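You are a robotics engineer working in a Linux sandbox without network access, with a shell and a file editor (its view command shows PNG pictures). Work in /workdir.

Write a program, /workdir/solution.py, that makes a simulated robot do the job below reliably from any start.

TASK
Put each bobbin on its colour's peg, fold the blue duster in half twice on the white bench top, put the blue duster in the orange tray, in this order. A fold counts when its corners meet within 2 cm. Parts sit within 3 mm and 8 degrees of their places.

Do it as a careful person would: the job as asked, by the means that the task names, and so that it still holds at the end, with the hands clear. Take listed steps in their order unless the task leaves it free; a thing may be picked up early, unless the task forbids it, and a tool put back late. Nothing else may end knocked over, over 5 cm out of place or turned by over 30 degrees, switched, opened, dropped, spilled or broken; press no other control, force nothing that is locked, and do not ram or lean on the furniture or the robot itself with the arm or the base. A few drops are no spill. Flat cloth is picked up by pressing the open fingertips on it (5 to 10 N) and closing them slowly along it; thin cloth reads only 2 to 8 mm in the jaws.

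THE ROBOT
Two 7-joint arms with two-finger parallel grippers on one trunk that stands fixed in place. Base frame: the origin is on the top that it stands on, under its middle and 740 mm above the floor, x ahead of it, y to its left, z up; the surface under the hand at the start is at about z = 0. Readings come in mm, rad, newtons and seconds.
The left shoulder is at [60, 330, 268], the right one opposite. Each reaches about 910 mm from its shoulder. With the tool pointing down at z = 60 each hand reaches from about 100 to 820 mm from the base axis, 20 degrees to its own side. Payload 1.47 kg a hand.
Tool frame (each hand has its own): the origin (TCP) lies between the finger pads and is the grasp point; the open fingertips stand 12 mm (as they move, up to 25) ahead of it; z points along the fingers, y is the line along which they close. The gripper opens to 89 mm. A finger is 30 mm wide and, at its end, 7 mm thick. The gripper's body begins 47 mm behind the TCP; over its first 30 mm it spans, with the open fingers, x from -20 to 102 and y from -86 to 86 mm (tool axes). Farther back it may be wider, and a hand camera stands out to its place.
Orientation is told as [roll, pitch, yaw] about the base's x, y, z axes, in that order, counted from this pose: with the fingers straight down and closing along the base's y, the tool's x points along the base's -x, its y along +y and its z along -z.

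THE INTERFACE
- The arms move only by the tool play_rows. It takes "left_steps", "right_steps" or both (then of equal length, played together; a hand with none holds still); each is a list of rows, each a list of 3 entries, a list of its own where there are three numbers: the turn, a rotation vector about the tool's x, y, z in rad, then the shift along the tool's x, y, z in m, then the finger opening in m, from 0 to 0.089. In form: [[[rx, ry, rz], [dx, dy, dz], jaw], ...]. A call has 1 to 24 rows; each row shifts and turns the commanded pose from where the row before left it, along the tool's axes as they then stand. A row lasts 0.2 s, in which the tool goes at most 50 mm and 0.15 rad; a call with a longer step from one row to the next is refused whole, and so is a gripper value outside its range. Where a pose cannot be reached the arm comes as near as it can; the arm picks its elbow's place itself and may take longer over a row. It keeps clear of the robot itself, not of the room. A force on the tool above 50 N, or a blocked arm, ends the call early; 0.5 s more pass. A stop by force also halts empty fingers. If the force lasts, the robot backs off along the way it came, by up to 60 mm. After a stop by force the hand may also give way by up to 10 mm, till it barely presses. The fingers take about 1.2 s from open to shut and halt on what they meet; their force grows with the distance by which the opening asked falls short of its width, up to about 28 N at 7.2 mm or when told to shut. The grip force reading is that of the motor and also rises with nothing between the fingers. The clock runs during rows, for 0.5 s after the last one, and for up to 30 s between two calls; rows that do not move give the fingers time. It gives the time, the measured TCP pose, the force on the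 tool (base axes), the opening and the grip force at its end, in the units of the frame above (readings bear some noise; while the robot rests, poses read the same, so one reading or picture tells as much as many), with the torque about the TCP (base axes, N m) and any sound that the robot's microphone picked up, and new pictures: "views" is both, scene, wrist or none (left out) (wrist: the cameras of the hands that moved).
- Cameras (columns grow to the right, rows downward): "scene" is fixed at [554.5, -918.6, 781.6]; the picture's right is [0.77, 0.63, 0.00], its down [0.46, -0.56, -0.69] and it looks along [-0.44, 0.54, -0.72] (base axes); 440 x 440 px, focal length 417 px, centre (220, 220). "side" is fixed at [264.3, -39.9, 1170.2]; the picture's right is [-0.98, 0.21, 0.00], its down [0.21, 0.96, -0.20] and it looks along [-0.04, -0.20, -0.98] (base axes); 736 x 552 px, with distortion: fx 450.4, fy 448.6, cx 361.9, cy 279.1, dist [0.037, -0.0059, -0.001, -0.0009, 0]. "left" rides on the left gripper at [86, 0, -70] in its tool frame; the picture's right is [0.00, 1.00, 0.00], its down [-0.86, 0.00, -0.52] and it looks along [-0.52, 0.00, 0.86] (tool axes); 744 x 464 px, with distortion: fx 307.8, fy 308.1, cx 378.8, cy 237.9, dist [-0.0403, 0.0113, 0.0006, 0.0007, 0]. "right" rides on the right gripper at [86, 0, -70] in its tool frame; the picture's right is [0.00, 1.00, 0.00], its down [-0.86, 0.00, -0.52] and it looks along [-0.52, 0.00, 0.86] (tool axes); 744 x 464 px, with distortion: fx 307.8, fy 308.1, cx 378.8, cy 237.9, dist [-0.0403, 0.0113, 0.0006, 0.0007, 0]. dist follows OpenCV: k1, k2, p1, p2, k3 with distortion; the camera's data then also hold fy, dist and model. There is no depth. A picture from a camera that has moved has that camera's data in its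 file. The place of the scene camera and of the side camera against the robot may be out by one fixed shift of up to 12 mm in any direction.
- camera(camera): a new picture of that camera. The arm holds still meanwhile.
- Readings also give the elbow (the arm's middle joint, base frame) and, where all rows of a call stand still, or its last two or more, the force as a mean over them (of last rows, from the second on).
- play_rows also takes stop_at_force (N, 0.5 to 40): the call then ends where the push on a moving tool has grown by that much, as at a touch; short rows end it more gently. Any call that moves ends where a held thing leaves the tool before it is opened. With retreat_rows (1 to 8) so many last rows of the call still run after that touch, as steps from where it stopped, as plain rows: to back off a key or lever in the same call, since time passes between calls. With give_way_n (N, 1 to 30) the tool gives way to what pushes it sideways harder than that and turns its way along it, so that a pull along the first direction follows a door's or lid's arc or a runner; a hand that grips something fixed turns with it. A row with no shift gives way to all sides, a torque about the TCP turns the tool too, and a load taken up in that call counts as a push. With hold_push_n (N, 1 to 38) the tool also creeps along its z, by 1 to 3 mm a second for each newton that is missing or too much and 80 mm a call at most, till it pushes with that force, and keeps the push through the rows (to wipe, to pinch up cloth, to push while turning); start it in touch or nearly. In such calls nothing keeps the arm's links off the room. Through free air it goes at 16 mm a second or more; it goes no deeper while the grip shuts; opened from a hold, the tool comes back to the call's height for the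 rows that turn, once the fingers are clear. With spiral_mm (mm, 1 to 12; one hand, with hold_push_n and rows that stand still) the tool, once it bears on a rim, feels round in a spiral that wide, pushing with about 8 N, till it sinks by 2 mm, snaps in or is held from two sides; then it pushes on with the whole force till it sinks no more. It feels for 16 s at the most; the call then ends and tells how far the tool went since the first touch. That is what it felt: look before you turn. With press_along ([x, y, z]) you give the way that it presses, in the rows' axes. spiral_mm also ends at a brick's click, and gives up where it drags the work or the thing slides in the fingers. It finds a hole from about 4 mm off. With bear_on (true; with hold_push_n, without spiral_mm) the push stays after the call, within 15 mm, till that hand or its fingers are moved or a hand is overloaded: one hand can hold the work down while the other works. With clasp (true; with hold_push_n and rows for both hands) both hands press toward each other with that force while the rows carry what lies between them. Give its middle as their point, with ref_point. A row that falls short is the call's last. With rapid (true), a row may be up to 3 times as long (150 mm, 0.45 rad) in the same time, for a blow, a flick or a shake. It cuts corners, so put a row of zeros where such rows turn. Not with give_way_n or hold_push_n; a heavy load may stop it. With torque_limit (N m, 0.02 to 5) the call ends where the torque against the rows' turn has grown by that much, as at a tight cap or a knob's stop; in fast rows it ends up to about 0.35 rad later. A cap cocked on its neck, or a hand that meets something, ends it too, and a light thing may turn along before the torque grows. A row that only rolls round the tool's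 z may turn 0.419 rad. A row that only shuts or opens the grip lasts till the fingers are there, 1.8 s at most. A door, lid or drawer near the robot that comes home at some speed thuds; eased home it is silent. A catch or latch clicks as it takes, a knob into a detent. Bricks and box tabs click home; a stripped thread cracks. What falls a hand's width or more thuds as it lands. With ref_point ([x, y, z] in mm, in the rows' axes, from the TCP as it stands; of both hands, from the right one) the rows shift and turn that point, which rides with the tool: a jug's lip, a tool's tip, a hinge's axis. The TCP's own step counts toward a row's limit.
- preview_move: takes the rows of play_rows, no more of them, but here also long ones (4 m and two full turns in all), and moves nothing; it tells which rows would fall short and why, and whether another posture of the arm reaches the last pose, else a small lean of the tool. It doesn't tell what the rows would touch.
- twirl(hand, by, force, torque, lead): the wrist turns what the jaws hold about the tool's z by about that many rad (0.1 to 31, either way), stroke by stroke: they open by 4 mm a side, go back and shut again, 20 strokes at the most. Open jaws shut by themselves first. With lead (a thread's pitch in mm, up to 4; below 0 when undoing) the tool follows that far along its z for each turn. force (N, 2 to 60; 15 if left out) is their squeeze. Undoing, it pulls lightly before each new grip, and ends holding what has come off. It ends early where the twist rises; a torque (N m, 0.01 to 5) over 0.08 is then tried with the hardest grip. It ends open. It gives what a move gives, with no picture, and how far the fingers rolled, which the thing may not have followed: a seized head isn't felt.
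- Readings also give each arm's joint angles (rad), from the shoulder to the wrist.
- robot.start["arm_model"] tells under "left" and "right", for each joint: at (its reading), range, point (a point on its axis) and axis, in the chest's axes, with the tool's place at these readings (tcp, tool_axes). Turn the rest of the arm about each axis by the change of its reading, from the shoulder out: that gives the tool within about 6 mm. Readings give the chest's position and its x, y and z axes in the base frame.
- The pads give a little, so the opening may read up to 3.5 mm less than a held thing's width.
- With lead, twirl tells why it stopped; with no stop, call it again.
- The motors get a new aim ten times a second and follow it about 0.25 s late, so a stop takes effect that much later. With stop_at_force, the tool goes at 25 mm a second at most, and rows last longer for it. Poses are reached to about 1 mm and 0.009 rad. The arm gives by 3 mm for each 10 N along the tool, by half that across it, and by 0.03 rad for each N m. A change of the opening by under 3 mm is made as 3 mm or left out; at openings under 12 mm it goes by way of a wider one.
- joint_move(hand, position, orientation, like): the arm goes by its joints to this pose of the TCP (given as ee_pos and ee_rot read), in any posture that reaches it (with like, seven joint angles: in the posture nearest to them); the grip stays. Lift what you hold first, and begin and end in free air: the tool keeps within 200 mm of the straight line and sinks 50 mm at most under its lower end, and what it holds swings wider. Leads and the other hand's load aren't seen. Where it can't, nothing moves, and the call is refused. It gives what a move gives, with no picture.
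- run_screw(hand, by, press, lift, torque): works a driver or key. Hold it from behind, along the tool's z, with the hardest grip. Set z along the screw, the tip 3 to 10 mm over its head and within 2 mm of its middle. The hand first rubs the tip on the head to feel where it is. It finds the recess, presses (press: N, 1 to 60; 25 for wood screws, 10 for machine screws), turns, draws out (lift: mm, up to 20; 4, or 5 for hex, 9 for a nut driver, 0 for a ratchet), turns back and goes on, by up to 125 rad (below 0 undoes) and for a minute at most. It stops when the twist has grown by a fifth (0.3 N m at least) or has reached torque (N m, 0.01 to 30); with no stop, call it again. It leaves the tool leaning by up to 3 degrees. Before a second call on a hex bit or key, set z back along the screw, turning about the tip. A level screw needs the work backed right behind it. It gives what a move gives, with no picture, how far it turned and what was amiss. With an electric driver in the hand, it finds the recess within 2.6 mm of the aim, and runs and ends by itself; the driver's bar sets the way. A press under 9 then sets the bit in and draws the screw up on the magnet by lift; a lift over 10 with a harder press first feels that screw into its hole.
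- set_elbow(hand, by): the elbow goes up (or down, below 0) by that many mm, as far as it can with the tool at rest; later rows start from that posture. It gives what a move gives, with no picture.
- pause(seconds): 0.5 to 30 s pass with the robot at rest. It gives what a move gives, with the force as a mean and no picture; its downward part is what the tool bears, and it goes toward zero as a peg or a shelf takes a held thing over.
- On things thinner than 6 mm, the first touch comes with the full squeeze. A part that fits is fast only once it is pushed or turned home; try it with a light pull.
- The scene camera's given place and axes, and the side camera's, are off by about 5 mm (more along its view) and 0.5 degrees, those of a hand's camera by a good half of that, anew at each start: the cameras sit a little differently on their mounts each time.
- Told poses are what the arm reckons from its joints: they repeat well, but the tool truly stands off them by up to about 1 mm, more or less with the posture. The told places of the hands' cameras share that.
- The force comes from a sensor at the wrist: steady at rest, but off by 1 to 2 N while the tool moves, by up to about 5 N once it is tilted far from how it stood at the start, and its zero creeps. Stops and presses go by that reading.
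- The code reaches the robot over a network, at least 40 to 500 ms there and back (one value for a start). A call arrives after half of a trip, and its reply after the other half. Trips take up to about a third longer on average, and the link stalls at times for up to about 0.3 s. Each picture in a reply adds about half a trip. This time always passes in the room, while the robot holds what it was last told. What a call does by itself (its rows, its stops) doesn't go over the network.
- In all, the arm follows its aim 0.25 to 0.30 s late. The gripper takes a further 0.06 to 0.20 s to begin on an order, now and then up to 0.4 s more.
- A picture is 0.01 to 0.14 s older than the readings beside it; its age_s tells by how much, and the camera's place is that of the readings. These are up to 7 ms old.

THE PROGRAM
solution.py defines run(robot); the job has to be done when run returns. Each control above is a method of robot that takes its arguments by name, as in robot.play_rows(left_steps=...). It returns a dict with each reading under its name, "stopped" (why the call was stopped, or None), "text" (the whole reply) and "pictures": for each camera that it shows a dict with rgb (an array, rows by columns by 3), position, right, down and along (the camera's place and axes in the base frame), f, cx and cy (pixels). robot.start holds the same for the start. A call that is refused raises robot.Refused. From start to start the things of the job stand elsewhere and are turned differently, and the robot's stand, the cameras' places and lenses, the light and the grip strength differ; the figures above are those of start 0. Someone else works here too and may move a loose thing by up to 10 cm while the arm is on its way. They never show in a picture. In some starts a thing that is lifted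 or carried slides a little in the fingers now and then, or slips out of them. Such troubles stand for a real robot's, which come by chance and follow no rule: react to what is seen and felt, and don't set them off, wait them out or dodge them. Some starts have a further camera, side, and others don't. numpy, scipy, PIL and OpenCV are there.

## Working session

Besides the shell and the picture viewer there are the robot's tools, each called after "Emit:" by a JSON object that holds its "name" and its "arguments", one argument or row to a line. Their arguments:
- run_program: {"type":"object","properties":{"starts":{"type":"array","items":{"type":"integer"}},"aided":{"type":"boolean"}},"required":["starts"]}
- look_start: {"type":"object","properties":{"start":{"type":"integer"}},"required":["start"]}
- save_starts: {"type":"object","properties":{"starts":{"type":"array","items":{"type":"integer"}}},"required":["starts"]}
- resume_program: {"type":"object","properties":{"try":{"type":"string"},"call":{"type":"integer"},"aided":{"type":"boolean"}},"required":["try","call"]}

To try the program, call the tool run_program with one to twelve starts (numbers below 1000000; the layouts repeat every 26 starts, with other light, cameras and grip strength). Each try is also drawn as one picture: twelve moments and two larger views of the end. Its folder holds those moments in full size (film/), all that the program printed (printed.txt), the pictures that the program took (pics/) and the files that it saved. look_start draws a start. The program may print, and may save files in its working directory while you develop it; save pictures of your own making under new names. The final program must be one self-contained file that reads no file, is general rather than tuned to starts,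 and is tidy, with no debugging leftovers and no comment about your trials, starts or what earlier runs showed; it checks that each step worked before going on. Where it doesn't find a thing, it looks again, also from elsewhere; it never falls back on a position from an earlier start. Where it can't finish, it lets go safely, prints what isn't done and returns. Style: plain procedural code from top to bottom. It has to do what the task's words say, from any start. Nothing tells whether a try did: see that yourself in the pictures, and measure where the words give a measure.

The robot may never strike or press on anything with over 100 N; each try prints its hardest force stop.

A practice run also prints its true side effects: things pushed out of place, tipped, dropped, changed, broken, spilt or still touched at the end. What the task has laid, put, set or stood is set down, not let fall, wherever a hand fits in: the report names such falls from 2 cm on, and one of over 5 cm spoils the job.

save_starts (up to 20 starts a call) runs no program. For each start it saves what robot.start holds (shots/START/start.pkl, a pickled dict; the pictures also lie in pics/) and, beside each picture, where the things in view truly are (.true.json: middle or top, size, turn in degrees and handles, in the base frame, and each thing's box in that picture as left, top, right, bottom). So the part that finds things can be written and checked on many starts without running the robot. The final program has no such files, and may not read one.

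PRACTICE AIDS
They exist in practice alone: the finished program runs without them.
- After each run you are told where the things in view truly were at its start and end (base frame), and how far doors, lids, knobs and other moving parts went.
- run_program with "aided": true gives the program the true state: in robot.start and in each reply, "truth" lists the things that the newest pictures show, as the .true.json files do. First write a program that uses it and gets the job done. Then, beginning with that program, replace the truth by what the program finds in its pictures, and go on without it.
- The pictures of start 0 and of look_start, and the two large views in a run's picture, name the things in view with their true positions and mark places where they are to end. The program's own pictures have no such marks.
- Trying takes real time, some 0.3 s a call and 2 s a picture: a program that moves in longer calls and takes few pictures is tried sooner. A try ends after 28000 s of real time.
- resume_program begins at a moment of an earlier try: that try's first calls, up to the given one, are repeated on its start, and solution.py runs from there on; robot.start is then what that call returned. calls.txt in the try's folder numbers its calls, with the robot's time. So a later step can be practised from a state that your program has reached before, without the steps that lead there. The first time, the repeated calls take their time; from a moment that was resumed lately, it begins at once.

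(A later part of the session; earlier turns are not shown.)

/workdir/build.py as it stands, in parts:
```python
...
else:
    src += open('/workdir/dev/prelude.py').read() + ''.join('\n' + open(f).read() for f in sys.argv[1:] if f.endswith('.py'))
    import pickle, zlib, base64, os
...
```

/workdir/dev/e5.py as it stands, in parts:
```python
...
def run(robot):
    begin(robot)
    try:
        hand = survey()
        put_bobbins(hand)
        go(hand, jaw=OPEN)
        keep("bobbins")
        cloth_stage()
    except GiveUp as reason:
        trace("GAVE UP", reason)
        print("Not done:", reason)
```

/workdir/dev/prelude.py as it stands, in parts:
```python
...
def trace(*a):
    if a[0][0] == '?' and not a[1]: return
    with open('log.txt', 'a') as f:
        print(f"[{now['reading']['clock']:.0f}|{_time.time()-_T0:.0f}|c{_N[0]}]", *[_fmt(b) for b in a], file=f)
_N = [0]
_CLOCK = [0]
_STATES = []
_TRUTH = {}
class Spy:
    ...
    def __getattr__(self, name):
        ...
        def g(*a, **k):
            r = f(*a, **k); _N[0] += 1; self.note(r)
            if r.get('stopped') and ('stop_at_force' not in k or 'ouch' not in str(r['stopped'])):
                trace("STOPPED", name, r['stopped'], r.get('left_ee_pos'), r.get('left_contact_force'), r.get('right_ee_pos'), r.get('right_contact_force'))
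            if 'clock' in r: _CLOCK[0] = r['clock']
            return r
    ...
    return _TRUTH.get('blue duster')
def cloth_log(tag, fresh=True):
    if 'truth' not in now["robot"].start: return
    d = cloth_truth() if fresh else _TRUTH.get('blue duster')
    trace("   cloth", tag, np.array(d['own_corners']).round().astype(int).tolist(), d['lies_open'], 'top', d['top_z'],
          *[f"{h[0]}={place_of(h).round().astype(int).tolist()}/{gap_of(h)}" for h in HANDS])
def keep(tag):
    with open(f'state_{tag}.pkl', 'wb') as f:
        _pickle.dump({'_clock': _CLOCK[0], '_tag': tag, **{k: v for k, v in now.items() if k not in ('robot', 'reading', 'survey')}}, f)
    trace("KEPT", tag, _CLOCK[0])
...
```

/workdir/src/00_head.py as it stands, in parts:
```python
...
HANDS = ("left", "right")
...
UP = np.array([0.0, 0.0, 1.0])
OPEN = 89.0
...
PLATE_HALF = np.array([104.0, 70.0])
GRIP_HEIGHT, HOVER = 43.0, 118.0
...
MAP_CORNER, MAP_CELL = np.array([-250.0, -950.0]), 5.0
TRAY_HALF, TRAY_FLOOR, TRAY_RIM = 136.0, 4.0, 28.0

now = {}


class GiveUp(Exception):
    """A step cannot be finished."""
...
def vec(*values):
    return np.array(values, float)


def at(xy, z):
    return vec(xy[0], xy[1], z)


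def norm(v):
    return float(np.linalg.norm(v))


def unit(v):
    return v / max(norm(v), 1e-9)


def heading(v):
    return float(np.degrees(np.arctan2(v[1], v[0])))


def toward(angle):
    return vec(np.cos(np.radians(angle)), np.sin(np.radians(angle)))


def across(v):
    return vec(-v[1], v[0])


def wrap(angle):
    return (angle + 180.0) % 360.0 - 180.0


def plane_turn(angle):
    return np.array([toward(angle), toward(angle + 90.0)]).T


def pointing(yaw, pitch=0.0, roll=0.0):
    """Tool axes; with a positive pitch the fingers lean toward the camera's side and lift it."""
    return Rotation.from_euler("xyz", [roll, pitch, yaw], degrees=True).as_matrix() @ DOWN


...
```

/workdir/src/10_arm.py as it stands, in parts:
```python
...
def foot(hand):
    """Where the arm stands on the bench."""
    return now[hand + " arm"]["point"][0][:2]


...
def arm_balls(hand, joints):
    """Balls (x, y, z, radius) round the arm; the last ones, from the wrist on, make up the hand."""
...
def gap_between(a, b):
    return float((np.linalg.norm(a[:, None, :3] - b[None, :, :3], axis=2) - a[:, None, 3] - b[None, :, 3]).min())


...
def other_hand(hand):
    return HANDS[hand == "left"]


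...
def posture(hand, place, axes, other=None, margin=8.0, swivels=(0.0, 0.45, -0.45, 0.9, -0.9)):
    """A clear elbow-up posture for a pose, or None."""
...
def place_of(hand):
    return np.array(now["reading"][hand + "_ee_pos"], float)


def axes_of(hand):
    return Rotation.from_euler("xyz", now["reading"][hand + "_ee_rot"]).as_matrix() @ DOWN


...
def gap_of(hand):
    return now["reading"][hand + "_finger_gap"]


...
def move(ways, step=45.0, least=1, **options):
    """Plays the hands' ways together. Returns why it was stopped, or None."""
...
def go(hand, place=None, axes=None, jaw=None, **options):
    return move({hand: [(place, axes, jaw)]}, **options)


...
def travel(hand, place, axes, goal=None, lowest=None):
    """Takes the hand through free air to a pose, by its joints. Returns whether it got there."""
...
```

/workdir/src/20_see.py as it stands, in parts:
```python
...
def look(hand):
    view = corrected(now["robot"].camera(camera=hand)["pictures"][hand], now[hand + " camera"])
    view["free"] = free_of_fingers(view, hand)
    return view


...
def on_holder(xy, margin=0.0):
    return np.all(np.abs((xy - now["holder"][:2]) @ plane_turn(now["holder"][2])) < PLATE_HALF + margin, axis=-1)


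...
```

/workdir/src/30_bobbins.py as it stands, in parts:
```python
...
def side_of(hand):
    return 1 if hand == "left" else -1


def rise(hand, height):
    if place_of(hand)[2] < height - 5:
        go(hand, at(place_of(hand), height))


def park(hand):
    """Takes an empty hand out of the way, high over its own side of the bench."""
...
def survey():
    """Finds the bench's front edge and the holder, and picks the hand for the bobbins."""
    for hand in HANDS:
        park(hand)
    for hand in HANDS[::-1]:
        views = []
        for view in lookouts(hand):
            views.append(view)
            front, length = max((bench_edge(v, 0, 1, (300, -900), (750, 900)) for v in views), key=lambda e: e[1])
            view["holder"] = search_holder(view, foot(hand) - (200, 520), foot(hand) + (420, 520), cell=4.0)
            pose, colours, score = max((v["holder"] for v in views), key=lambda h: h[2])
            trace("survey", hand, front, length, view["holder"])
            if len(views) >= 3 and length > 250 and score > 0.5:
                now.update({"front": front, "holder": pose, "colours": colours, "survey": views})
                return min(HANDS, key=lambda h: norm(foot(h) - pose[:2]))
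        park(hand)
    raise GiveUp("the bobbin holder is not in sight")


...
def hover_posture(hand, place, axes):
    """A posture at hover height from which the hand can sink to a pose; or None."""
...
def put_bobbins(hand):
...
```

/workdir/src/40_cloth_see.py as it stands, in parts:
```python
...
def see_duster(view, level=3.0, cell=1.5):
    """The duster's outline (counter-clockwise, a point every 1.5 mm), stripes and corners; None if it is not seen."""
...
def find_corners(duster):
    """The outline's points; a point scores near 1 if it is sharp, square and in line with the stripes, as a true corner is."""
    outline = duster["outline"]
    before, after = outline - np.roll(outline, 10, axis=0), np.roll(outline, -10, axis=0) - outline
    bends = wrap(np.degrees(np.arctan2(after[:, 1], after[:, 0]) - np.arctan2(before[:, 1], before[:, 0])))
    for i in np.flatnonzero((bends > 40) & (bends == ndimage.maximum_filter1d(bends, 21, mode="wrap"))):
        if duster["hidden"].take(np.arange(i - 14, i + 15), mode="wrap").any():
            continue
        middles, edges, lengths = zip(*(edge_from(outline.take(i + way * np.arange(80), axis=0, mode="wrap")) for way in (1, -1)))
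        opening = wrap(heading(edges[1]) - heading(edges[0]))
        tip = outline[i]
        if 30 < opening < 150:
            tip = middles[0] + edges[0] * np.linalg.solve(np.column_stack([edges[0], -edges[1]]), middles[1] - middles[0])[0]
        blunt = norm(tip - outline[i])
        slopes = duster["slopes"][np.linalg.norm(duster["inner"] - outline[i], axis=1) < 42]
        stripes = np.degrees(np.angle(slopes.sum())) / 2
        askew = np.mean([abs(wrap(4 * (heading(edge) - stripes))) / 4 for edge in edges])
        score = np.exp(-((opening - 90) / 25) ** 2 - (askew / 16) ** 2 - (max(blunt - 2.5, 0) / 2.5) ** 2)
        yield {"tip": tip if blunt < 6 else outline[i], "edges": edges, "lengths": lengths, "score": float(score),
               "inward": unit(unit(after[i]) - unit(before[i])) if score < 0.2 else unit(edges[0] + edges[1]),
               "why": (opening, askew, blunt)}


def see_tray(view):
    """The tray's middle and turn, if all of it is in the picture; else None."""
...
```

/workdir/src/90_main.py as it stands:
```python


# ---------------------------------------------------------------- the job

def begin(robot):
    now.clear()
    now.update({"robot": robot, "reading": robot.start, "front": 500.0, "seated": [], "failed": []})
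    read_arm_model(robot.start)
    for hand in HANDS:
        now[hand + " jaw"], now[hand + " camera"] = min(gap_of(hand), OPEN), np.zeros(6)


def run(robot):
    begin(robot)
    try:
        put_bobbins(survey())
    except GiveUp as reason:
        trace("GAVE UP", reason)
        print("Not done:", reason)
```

View /workdir/v/a.png

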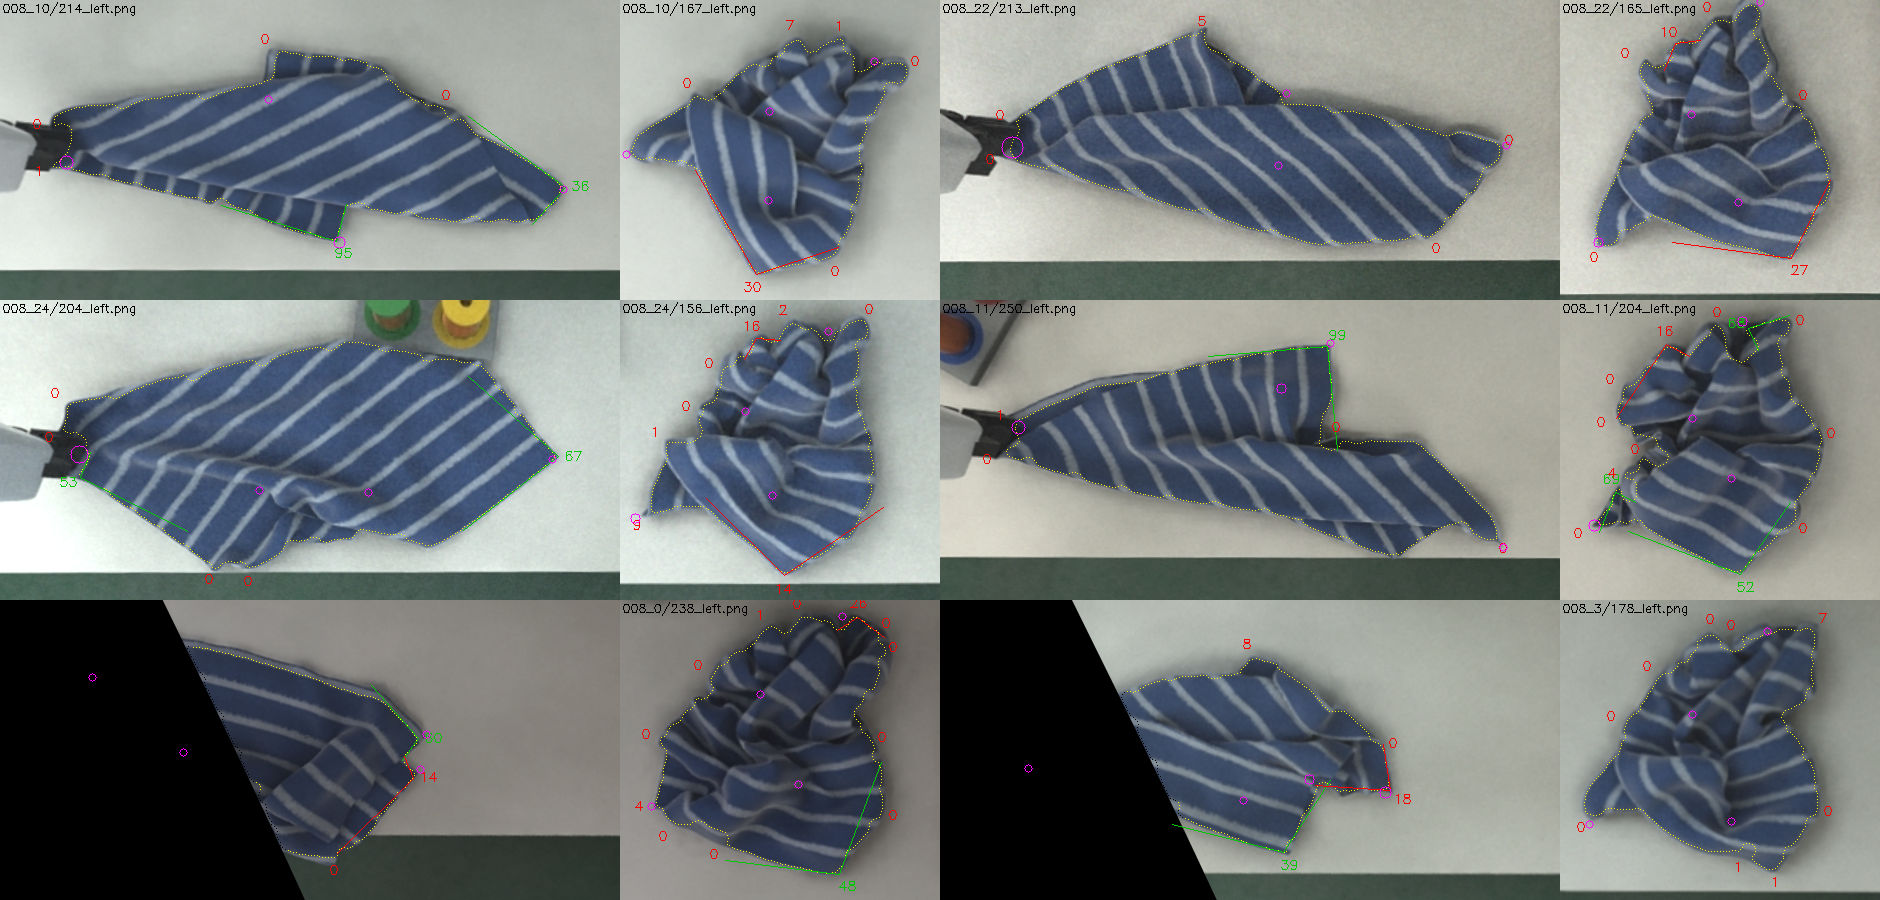

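```bash
cd /workdir && python3 - <<'E'
p=open('src/00_head.py').read()
p=p.replace("TRAY_HALF, TRAY_FLOOR, TRAY_RIM = 136.0, 4.0, 28.0\n","""TRAY_HALF, TRAY_FLOOR, TRAY_RIM = 136.0, 4.0, 28.0
DUSTER = 380.0
FINGER_REACH, PINCH_JAW, PINCH_DEPTH = 25.0, 60.0, 22.0
TUNE = {"square": False, "low": 7.0, "jaw2": 60.0, "depth2": 22.0, "arc": 140.0}
""")
open('src/00_head.py','w').write(p)
p=open('src/30_bobbins.py').read()
p=p.replace('now.update({"front": front, "holder"','now.update({"front": front - 8, "holder"')
open('src/30_bobbins.py','w').write(p)
p=open('src/40_cloth_see.py').read()
p=p.replace('''               "why": (opening, askew, blunt)}
''','''               "index": i, "why": (opening, askew, blunt)}


def hem_between(duster, first, second):
    """How much of the shorter way round the outline between two corners is a straight hem, from 0 to 1."""
    count = len(duster["outline"])
    steps = (second["index"] - first["index"] + count // 2) % count - count // 2
    points = duster["outline"].take(first["index"] + np.arange(0, steps, 12 * np.sign(steps)), axis=0, mode="wrap")
    in_line = []
    for a, b in zip(points, points[2:]):
        slopes = duster["slopes"][np.linalg.norm(duster["inner"] - (a + b) / 2, axis=1) < 28]
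        in_line.append(abs(wrap(4 * heading(b - a) - 2 * np.degrees(np.angle(slopes.sum())))) < 60)
    return np.mean(in_line) * (1.5 * abs(steps) < 1.2 * norm(first["tip"] - second["tip"]))


def box_of(duster):
    """The least box round the duster: its middle, its side that lies more along y, its other side, and how well it is filled."""
    corners = cv2.boxPoints(cv2.minAreaRect(duster["outline"].astype(np.float32))).astype(float)
    along, other = sorted((corners[1] - corners[0], corners[2] - corners[1]), key=lambda side: -abs(unit(side)[1]))
    return corners.mean(axis=0), along * np.sign(along[1]), other * np.sign(other[0]), duster["area"] / norm(along) / norm(other)
''')
open('src/40_cloth_see.py','w').write(p)
E
cat > src/50_cloth.py <<'E'


# ---------------------------------------------------------------- handling cloth

def view_from_above(hand, y):
    """A view of the bench's front part, left and right of y; None if the hand cannot get there."""
    rise(hand, 110)
    y = np.clip(y, foot(hand)[1] - 480, foot(hand)[1] + 480)
    for back, height, pitch in ((150, 350, 20), (110, 350, 10), (60, 350, 0), (110, 290, 10)):
        if travel(hand, vec(now["front"] - back, y, height), pointing(180, pitch)):
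            return look(hand)
    return None


def find_tray():
    for hand, y in (("left", now["tray"][1]), ("left", 400), ("left", 0), ("right", 100)):
        park(other_hand(hand))
        view = view_from_above(hand, y)
        tray = view and see_tray(view)
        if tray is not None:
            now["tray"] = tray
            return
    raise GiveUp("the tray is not in sight")


def find_duster(hand="right"):
    """Looks at all of the duster from above."""
    park(other_hand(hand))
    go(hand, jaw=OPEN)
    best = None
    for y in (None, None, -500, -150, 200, None):
        view = view_from_above(hand, now["duster y"] if y is None else y)
        duster = view and see_duster(view)
        if duster and (best is None or duster["area"] > 0.9 * best["area"]):
            best, now["duster y"] = duster, duster["middle"][1]
            if duster["area"] > 12000 and duster["hidden"].mean() < 0.03 and abs(now["duster y"] - place_of(hand)[1]) < 170:
                break
    if best is None:
        raise GiveUp("the duster is not in sight")
    cloth_log("survey", best)
    return best


def holds_cloth(hand):
    return now[hand + " jaw"] == 0 and gap_of(hand) > 0.5


def grip_of(hand):
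    """Where the fingertips are, and the hand's yaw."""
    return vec(*(place_of(hand) + FINGER_REACH * axes_of(hand)[:, 2]), now[hand + " yaw"])


def carry_pose(hand, grip):
    """The tool pose for a grip (x, y, z, yaw), as upright as the arm's reach and the elbow's room allow."""
    hinge = at(-across(unit(grip[:2] - foot(hand))), 0)
    for margin, tilt in itertools.product((40, 10, -100), (0, 10, -10, 20, -20, 30, -30, 40, -40, 50, 60, 70)):
        axes = Rotation.from_rotvec(tilt * hinge, degrees=True).as_matrix() @ pointing(grip[3])
        place = grip[:3] - FINGER_REACH * axes[:, 2]
        if posture(hand, place, axes, margin=margin, swivels=(0.0,)) is not None:
            break
    return place, axes, None


def carry(paths, step=30.0, **options):
    """Takes the fingertips of one hand or both through their grips (x, y, z, yaw). Tells whether the cloth is still held."""
    paths = {hand: np.vstack([grip_of(hand), *path]) for hand, path in paths.items()}
    lengths = np.max([np.linalg.norm(np.diff(path[:, :3], axis=0), axis=1) for path in paths.values()], axis=0)
    ways = {hand: [carry_pose(hand, grip) for a, b, length in zip(path, path[1:], lengths)
                   for grip in np.linspace(a, b, int(length / 90) + 2)[1:]] for hand, path in paths.items()}
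    stopped = move(ways, step, **options)
    for hand, path in paths.items():
        now[hand + " yaw"] = path[-1, 3]
    return all(holds_cloth(hand) for hand in paths) and (not stopped or "stop_at_force" in options)


def let_go(hands):
    move({hand: [(None, None, PINCH_JAW)] for hand in hands}, least=6)
    cloth_log("opened")
    carry({hand: [grip_of(hand) + (0, 0, 30, 0)] for hand in hands}, 12.0)
    carry({hand: [grip_of(hand) + (0, 0, 70, 0)] for hand in hands})


def put_down():
    """Lowers whatever cloth is still held to the bench, and opens both hands."""
    for hand in sorted(HANDS, key=holds_cloth):
        if holds_cloth(hand):
            _, y, z, yaw = grip_of(hand)
            y_end = np.clip(y, now["tray"][1] - 520, now["tray"][1] - 230)
            carry({hand: [(now["front"] - 130, y, z, yaw), (now["front"] - 130, y_end, 25, yaw)]})
            let_go([hand])
        go(hand, jaw=OPEN)
        park(hand)


def finger_space(xy, inward):
    """Whether open fingers round a point stay on the bench, off the holder and off the tray's rim."""
    fingers = xy + np.outer((-40, 0, 40), inward)
    in_tray = np.abs((fingers - now["tray"][:2]) @ plane_turn(now["tray"][2])).max(axis=1) - TRAY_HALF
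    return xy[0] < now["front"] - 12 and not on_holder(fingers, 18).any() and np.abs(in_tray).min() > 18


def pinch_postures(hand, xy, inward):
    """The yaws, with their hover postures, in which a hand can pinch at a point, closing along a direction."""
    outward = heading(xy - foot(hand)) + 180
    for turn in sorted((wrap(heading(inward) + side - outward) for side in (90, -90)), key=abs):
        if abs(turn) < 135 and finger_space(xy, inward):
            joints = hover_posture(hand, at(xy, 20), pointing(outward + turn))
            if joints is not None:
                yield outward + turn, joints


def close_look(hand, xy, yaw, joints):
    """Hovers over a point with the fingers ready, and gives the duster as seen from there; or None."""
    rise(hand, 110)
    go(hand, jaw=PINCH_JAW)
    now[hand + " yaw"] = yaw
    return see_duster(look(hand)) if travel(hand, at(xy, HOVER), pointing(yaw), joints, HOVER - 10) else None


def touch_down(hand, xy, inward, jaw):
    now[hand + " yaw"] += wrap(2 * (heading(inward) + 90 - now[hand + " yaw"])) / 2
    axes = pointing(now[hand + " yaw"])
    go(hand, at(xy, 80), axes, jaw)
    go(hand, at(xy, 58), axes, stop_at_force=5)
    go(hand, at(xy, 10), axes, step=5.0, stop_at_force=3)


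def pinch(hand, xy, inward, jaw=PINCH_JAW):
    """Presses the open fingertips on the cloth, closes them along it and lifts a little. Tells whether it is held."""
    touch_down(hand, xy, inward, jaw)
    trace("touched", hand, place_of(hand), inward)
    go(hand, least=3, hold_push_n=7)
    go(hand, jaw=0.0, least=10, hold_push_n=7)
    trace("closed", place_of(hand), gap_of(hand))
    go(hand, place_of(hand) + 25 * UP, step=9.0)
    cloth_log("pinched " + hand)
    return holds_cloth(hand)


def tease_out(hand, corner):
    """Drags a corner that barely shows from under the rest, with the shut fingertips."""
    short, long = (corner["edges"][k] for k in np.argsort(corner["lengths"]))
    xy = corner["tip"] + 14 * short + 18 * long
    touch_down(hand, xy, short, 0.0)
    end = xy - 50 * short
    go(hand, at((min(end[0], now["front"] - 25), end[1]), place_of(hand)[2]), step=6.0, hold_push_n=4)
    rise(hand, HOVER)
    cloth_log("teased")


def corner_near(duster, xy, reach):
    corners = [corner for corner in (duster["corners"] if duster else []) if norm(corner["tip"] - xy) < reach]
    return max(corners, key=lambda corner: corner["score"] - norm(corner["tip"] - xy) / 60, default=None)


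def pinch_point(corner):
    return corner["tip"] + PINCH_DEPTH * corner["inward"]


def pinch_corner(hand, corner, yaw, joints, square=False):
    """Looks closely at a corner and pinches it. Gives the corner as it was seen, or None if it is not held."""
    for teased in (False, True):
        duster = close_look(hand, pinch_point(corner), yaw, joints)
        seen = corner_near(duster, corner["tip"], 60 if teased else 25)
        trace("corner", hand, corner["tip"], seen and (seen["tip"], seen["score"], seen["lengths"], seen["why"]))
        if seen is None and duster and np.linalg.norm(duster["outline"] - corner["tip"], axis=1).min() < 15:
            seen = {**corner, "score": 0.0}
        if seen is None or not finger_space(pinch_point(seen), seen["inward"]):
            return None
        if teased or seen["score"] < 0.4 or min(seen["lengths"]) > 50 or not corner["wanted"]:
            break
        tease_out(hand, seen)
    if square and seen["score"] > 0.5:
        back, side = sorted(seen["edges"], key=lambda edge: edge[0])
        return seen if pinch(hand, seen["tip"] + 22 * back + 16 * side, back) else None
    return seen if pinch(hand, pinch_point(seen), seen["inward"]) else None


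# ---------------------------------------------------------------- spreading and the first fold

def lane():
    """The strip of bench along which the duster is drawn out: its x, and y at its two ends."""
    corners = now["holder"][:2] + (PLATE_HALF * np.array([(1, 1), (1, -1), (-1, 1), (-1, -1)])) @ plane_turn(now["holder"][2]).T
    x = np.clip(corners[:, 0].max() + 90, now["front"] - 135, now["front"] - 90)
    return x, now["bench end"] + 130, min(now["tray"][1] - TRAY_HALF - 65, 200)


def pointedness(duster, corner):
    """How far a corner stands out of the duster, from 0 to 1."""
    return 1 - np.sum(np.linalg.norm(duster["inner"] - corner["tip"], axis=1) < 50) * 1.5 ** 2 / (np.pi * 50 ** 2 / 2)


def draw_out(duster, failed):
    """Hangs the duster from one point and lays it down drawn out. Gives the places where corners then lie."""
    def merit(corner):
        tried = sum(norm(corner["tip"] - tip) < 40 for tip in failed)
        return corner["known"] + 0.6 * corner["score"] + pointedness(duster, corner) - 0.5 * tried

    corners = sorted(duster["corners"], key=merit, reverse=True)
    plans = ((corner, *plan) for corner in corners for plan in pinch_postures("right", pinch_point(corner), corner["inward"]))
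    corner, yaw, joints = next(plans, (None, None, None))
    if corner is None:
        raise GiveUp("no part of the duster can be reached")
    failed.append(corner["tip"])
    if not pinch_corner("right", {**corner, "wanted": False}, yaw, joints):
        return None
    failed.clear()
    x, first, last = lane()
    y = grip_of("right")[1]
    top = np.sqrt(2) * DUSTER
    if not carry({"right": [(x, y, 330, 180), (x, (y + first) / 2, top, 180), (x, first, top, 180)]}, 40.0):
        return []
    now["reading"] = now["robot"].pause(seconds=1.0)
    cloth_log("hanging")
    if not carry({"right": [(x, first + 20, top - 45, 180), (x, first + 110, top - 85, 180), (x, last - 40, 35, 180), (x, last, 10, 180)]}):
        return []
    let_go(["right"])
    now["duster y"] = last - 250
    return [vec(x, last + 15), vec(x, first)]


def mark_known(duster, ends):
    """After the duster was drawn out, its far end is a corner; so is its near end if it is as long as its diagonal."""
    for corner in duster["corners"]:
        corner["known"] = 0.0
    if ends and duster["corners"]:
        far = min(duster["corners"], key=lambda corner: corner["tip"][1])
        near = max(duster["corners"], key=lambda corner: corner["tip"][1])
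        far["known"] = 0.7
        near["known"] = 0.7 * (norm(near["tip"] - far["tip"]) > 1.3 * DUSTER)


def choose_pair(duster):
    """Two corners, or a corner and a point on its hem, for the left and the right hand; with yaws and postures."""
    ranked = []
    for left, right in itertools.permutations(duster["corners"], 2):
        span = left["tip"] - right["tip"]
        sure, other = sorted((max(corner["score"], corner["known"]) for corner in (left, right)), reverse=True)
        if sure > 0.5 and 180 < norm(span) < DUSTER + 25 and span[1] > 0.4 * norm(span):
            other = max(other, 0.45 * hem_between(duster, left, right))
            ahead = (left["tip"][0] + right["tip"][0]) / 2 - duster["middle"][0]
            if other > 0.27:
                ranked.append((sure + other + norm(span) / 1500 + np.clip(ahead / 400, -0.2, 0.2), left, right))
    for merit, left, right in sorted(ranked, key=lambda entry: -entry[0]):
        options = (list(pinch_postures(hand, pinch_point(corner), corner["inward"])) for hand, corner in zip(HANDS, (left, right)))
        for (left_yaw, left_joints), (right_yaw, right_joints) in itertools.product(*options):
            if gap_between(arm_balls("left", left_joints), arm_balls("right", right_joints)) > 25:
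                trace("pair", merit, [(c["tip"], c["score"], c["known"]) for c in (left, right)], left_yaw, right_yaw)
                return {"left": (left, left_yaw, left_joints), "right": (right, right_yaw, right_joints)}
    return None


def abreast(x, z, half, yaws):
    """Grips for both hands, side by side over the folding place."""
    y = now["tray"][1] - TRAY_HALF - 14 - DUSTER / 2
    return {hand: vec(x, y + side_of(hand) * half, z, yaws[hand]) for hand in HANDS}


def carry_both(stations, step=30.0, **options):
    return carry({hand: [station[hand] for station in stations] for hand in HANDS}, step, **options)


def hang_and_lay(clean):
    """Hangs the duster taut between the hands and lays its lower half on the bench. Tells whether it is still held."""
    front, span = now["front"], (grip_of("left") - grip_of("right"))[:2]
    yaws = {hand: now[hand + " yaw"] + 90 - heading(span) for hand in HANDS}
    half, top = norm(span) / 2, DUSTER + 10
    lifted = {hand: grip_of(hand) + (0, 0, 100, 0) for hand in HANDS}
    if not carry_both([lifted, abreast(front - 100, top, half - 5, yaws)], 35.0):
        return False
    if not carry_both([abreast(front - 100, top, DUSTER / 2 - 18, yaws)], 2.5, stop_at_force=4):
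        return False
    half = (grip_of("left") - grip_of("right"))[1] / 2 - 5 * bool(now["reading"]["stopped"])
    trace("stretched", half, clean, now["reading"]["left_contact_force"], now["reading"]["right_contact_force"])
    cloth_log("taut", scene=True)
    path = ((25, top - 10), (25, top - 40), (65, top - 70), (225, 165), (160, 135))
    return carry_both([abreast(front - back, z, half, yaws) for back, z in path], 22.0)


def lower_corners():
    """The two corners of the half that lies on the bench, if it lies flat; else None."""
    corners = {}
    for hand in HANDS:
        expected = vec(now["front"] - 45, grip_of(hand)[1] + 16 * side_of(hand))
        corners[hand] = corner_near(see_duster(look(hand)), expected, 70)
        trace("lower", hand, corners[hand] and (corners[hand]["tip"], corners[hand]["score"], corners[hand]["lengths"]))
    cloth_log("half laid", scene=True)
    if all(corner and corner["score"] > 0.4 for corner in corners.values()):
        if abs(norm(corners["left"]["tip"] - corners["right"]["tip"]) - DUSTER) < 30:
            return corners
    return None


def fold_over(corners):
    """Lays the held corners on the lower ones."""
    along = unit(corners["left"]["tip"] - corners["right"]["tip"])
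    back = across(along)
    depth = 22 if TUNE["square"] else 16
    goals = {hand: corners[hand]["tip"] + depth * back - 16 * side_of(hand) * along for hand in HANDS}
    path = ((60, 85), (18, 38), (0, 16), (0, TUNE["low"]))
    held = carry({hand: [(*(goals[hand] + short * back), z, now[hand + " yaw"] + heading(along) - 90) for short, z in path]
                  for hand in HANDS}, 12.0)
    cloth_log("over")
    if held:
        let_go(HANDS)
    return held


def spread_and_fold():
    """Works the duster open until it can be taken by two neighbouring corners and folded in half."""
    ends, failed, two_handed = [], [], 0
    for _ in range(TUNE.get("rounds", 14)):
        duster = find_duster()
        mark_known(duster, ends)
        pair = choose_pair(duster) if (ends or duster["area"] > 0.36 * DUSTER ** 2) and two_handed < 4 else None
        if pair is None:
            drawn = draw_out(duster, failed)
            ends, two_handed = ends if drawn is None else drawn, 0
            put_down() if not drawn else None
            continue
        two_handed += 1
        seen = {}
        for hand in sorted(HANDS, key=lambda h: min(pair[h][0]["lengths"])):
            if hand == "left":
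                park("right") if not seen else None
            seen[hand] = pinch_corner(hand, {**pair[hand][0], "wanted": True}, *pair[hand][1:],
                                      square=TUNE["square"] and all(pair[h][0]["inward"][0] < -0.4 for h in HANDS))
            if not seen[hand]:
                break
        if not all(seen.values()):
            let_go([hand for hand in seen])
            continue
        ends = []
        clean = all(corner["score"] > 0.5 and min(corner["lengths"]) > 55 and corner["inward"][0] < -0.3 for corner in seen.values())
        now["duster y"] = now["tray"][1] - 340
        if hang_and_lay(clean):
            corners = lower_corners()
            if clean and corners:
                if fold_over(corners):
                    return
            elif carry({hand: [(now["front"] - 190, *grip_of(hand)[1:2], 25, now[hand + " yaw"])] for hand in HANDS}):
                let_go(HANDS)
                continue
        put_down()
    raise GiveUp("the duster could not be spread out")


# ---------------------------------------------------------------- the second fold and the tray

def pinch_edge(hand, duster, xy, inward, depth, jaw):
    """Pinches all layers at a point of the duster's edge, unless it has moved since it was seen."""
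    plan = next(pinch_postures(hand, xy + depth * inward, inward), None)
    seen = plan and close_look(hand, xy + depth * inward, *plan)
    if not seen:
        return False
    points = seen["outline"][~seen["hidden"]]
    drift = np.linalg.norm(points[::5, None] - duster["outline"], axis=2).min(axis=1)
    beside = points[(np.abs((points - xy) @ across(inward)) < 15) & (np.abs((points - xy) @ inward) < 25)]
    trace("edge", xy, np.percentile(drift, [50, 75, 90]), np.median((beside - xy) @ inward) if len(beside) else None)
    if len(beside) == 0 or np.percentile(drift, 75) > 12:
        return False
    return pinch(hand, xy + (np.median((beside - xy) @ inward) + depth) * inward, inward, jaw)


def fold_again():
    for _ in range(3):
        duster = find_duster()
        middle, along, other, fill = box_of(duster)
        trace("box", middle, along, other, fill)
        keep("once")
        inward = unit(along)
        if pinch_edge("right", duster, middle - along / 2, inward, TUNE["depth2"], TUNE["jaw2"]):
            reach = norm(along) / 2 - TUNE["depth2"]
            path = [(*(middle - reach * toward(angle)[0] * inward), 12 + TUNE["arc"] * toward(angle)[1], now["right yaw"])
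                    for angle in (25, 50, 70, 90)]
            carry({"right": path}, 15.0)
            cloth_log("apex", scene=True)
            path = [(*(middle - reach * toward(angle)[0] * inward), 12 + TUNE["arc"] * toward(angle)[1], now["right yaw"])
                    for angle in (110, 130, 150, 165, 180)]
            carry({"right": path}, 12.0)
            cloth_log("over2", scene=True)
            let_go(["right"])
            return
        let_go(["right"])


def lay_in_tray():
    find_tray()
    for _ in range(3):
        duster = find_duster("left")
        middle, along, other, fill = box_of(duster)
        trace("box", middle, along, other, fill)
        keep("twice")
        if pinch_edge("left", duster, middle - along / 2, unit(along), 22, 60):
            tray, ahead = now["tray"][:2], toward(now["tray"][2] + 90)
            yaw = now["left yaw"] + heading(ahead) - heading(along)
            top = norm(along) - 25
            path = [(*middle, top, yaw), (*middle, top + 55, yaw), (*(tray + 100 * ahead), top + 55, yaw)]
            carry({"left": path}, 22.0)
            cloth_log("over tray", scene=True)
            path = [(*(tray + s * ahead), z, yaw) for s, z in ((100, top + 12), (70, top - 15), (-55, 40), (-72, 16))]
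            carry({"left": path}, 14.0)
            let_go(["left"])
            find_duster("left")
            return
        let_go(["left"])


def fold_duster():
    find_tray()
    now["bench end"] = now["tray"][1] - 1025
    now["duster y"] = now["tray"][1] - 350
    spread_and_fold()
    fold_again()
    lay_in_tray()
E
python3 - <<'E'
p=open('/workdir/src/90_main.py').read()
p=p.replace('"failed": []})','"failed": [], "tray": vec(300, 200, 0)})')
p=p.replace("        put_bobbins(survey())\n","        hand = survey()\n        put_bobbins(hand)\n        go(hand, jaw=OPEN)\n        keep('bobbins')\n        fold_duster()\n")
open('/workdir/src/90_main.py','w').write(p)
p=open('/workdir/dev/prelude.py').read()
a=p.index('def cloth_log'); b=p.index('def keep')
p=p[:a]+'''def cloth_log(tag, duster=None, scene=False):
    if duster: trace("   seen", 'pic', _PIC[0], 'area %.2f' % (duster['area'] / DUSTER ** 2), [(c['tip'].round().astype(int).tolist(), round(c['score'], 2)) for c in duster['corners'][:4]])
    if 'truth' not in now["robot"].start: return
    if not duster: now["robot"].camera(camera="scene")
    d = _TRUTH.get('blue duster')
    trace("   cloth", tag, np.array(d['own_corners']).round().astype(int).tolist(), d['lies_open'], 'top', int(d['top_z']),
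          *[f"{h[0]}={(place_of(h) + 25 * axes_of(h)[:, 2]).round().astype(int).tolist()}/{gap_of(h)}" for h in HANDS if now[h + ' jaw'] < 70])
'''+p[b:]
p=p.replace("_N = [0]\n","_N = [0]\n_PIC = [0]\n")
p=p.replace("""            if r.get('stopped') and ('stop_at_force' not in k or 'ouch' not in str(r['stopped'])):
                trace("STOPPED", name, r['stopped'], r.get('left_ee_pos'), r.get('left_contact_force'), r.get('right_ee_pos'), r.get('right_contact_force'))
""","""            if r.get('stopped') and 'as much as was asked' not in str(r['stopped']):
                trace("STOPPED", name, r['stopped'][:110], *[r.get(h + x) for h in HANDS for x in ('_ee_pos', '_contact_force', '_joint angles')])
            if name == 'camera':
                _PIC[0] += 1
                with open('cams.txt', 'a') as c: print(_PIC[0], _N[0], k['camera'], gap_of('left'), gap_of('right'), file=c)
""")
open('/workdir/dev/prelude.py','w').write(p)
E
cat > dev/e7.py <<'E'
_run = run
def run(robot):
    rng = np.random.default_rng(int(robot.start['pictures']['scene']['f'] * 1000 + abs(robot.start['pictures']['scene']['position'][0]) * 10))
    TUNE.update(square=bool(rng.integers(2)), low=float(rng.choice([5, 10])), rounds=6)
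    TUNE['jaw2'], TUNE['depth2'] = [(60.0, 22.0), (80.0, 30.0)][rng.integers(2)]
    with open('log.txt', 'a') as f: print('TUNE', TUNE, file=f)
    try:
        _run(robot)
    except Exception:
        import traceback
        trace("CRASH", traceback.format_exc())
E
python3 build.py dev/e7.py; grep -n "preview\|def park" -A0 src/*.py | head
```

```text
1607 lines
src/10_arm.py:173:    return "short" not in now["robot"].preview_move(**{hand + "_steps": rows})["text"]
--
src/30_bobbins.py:14:def park(hand):
```

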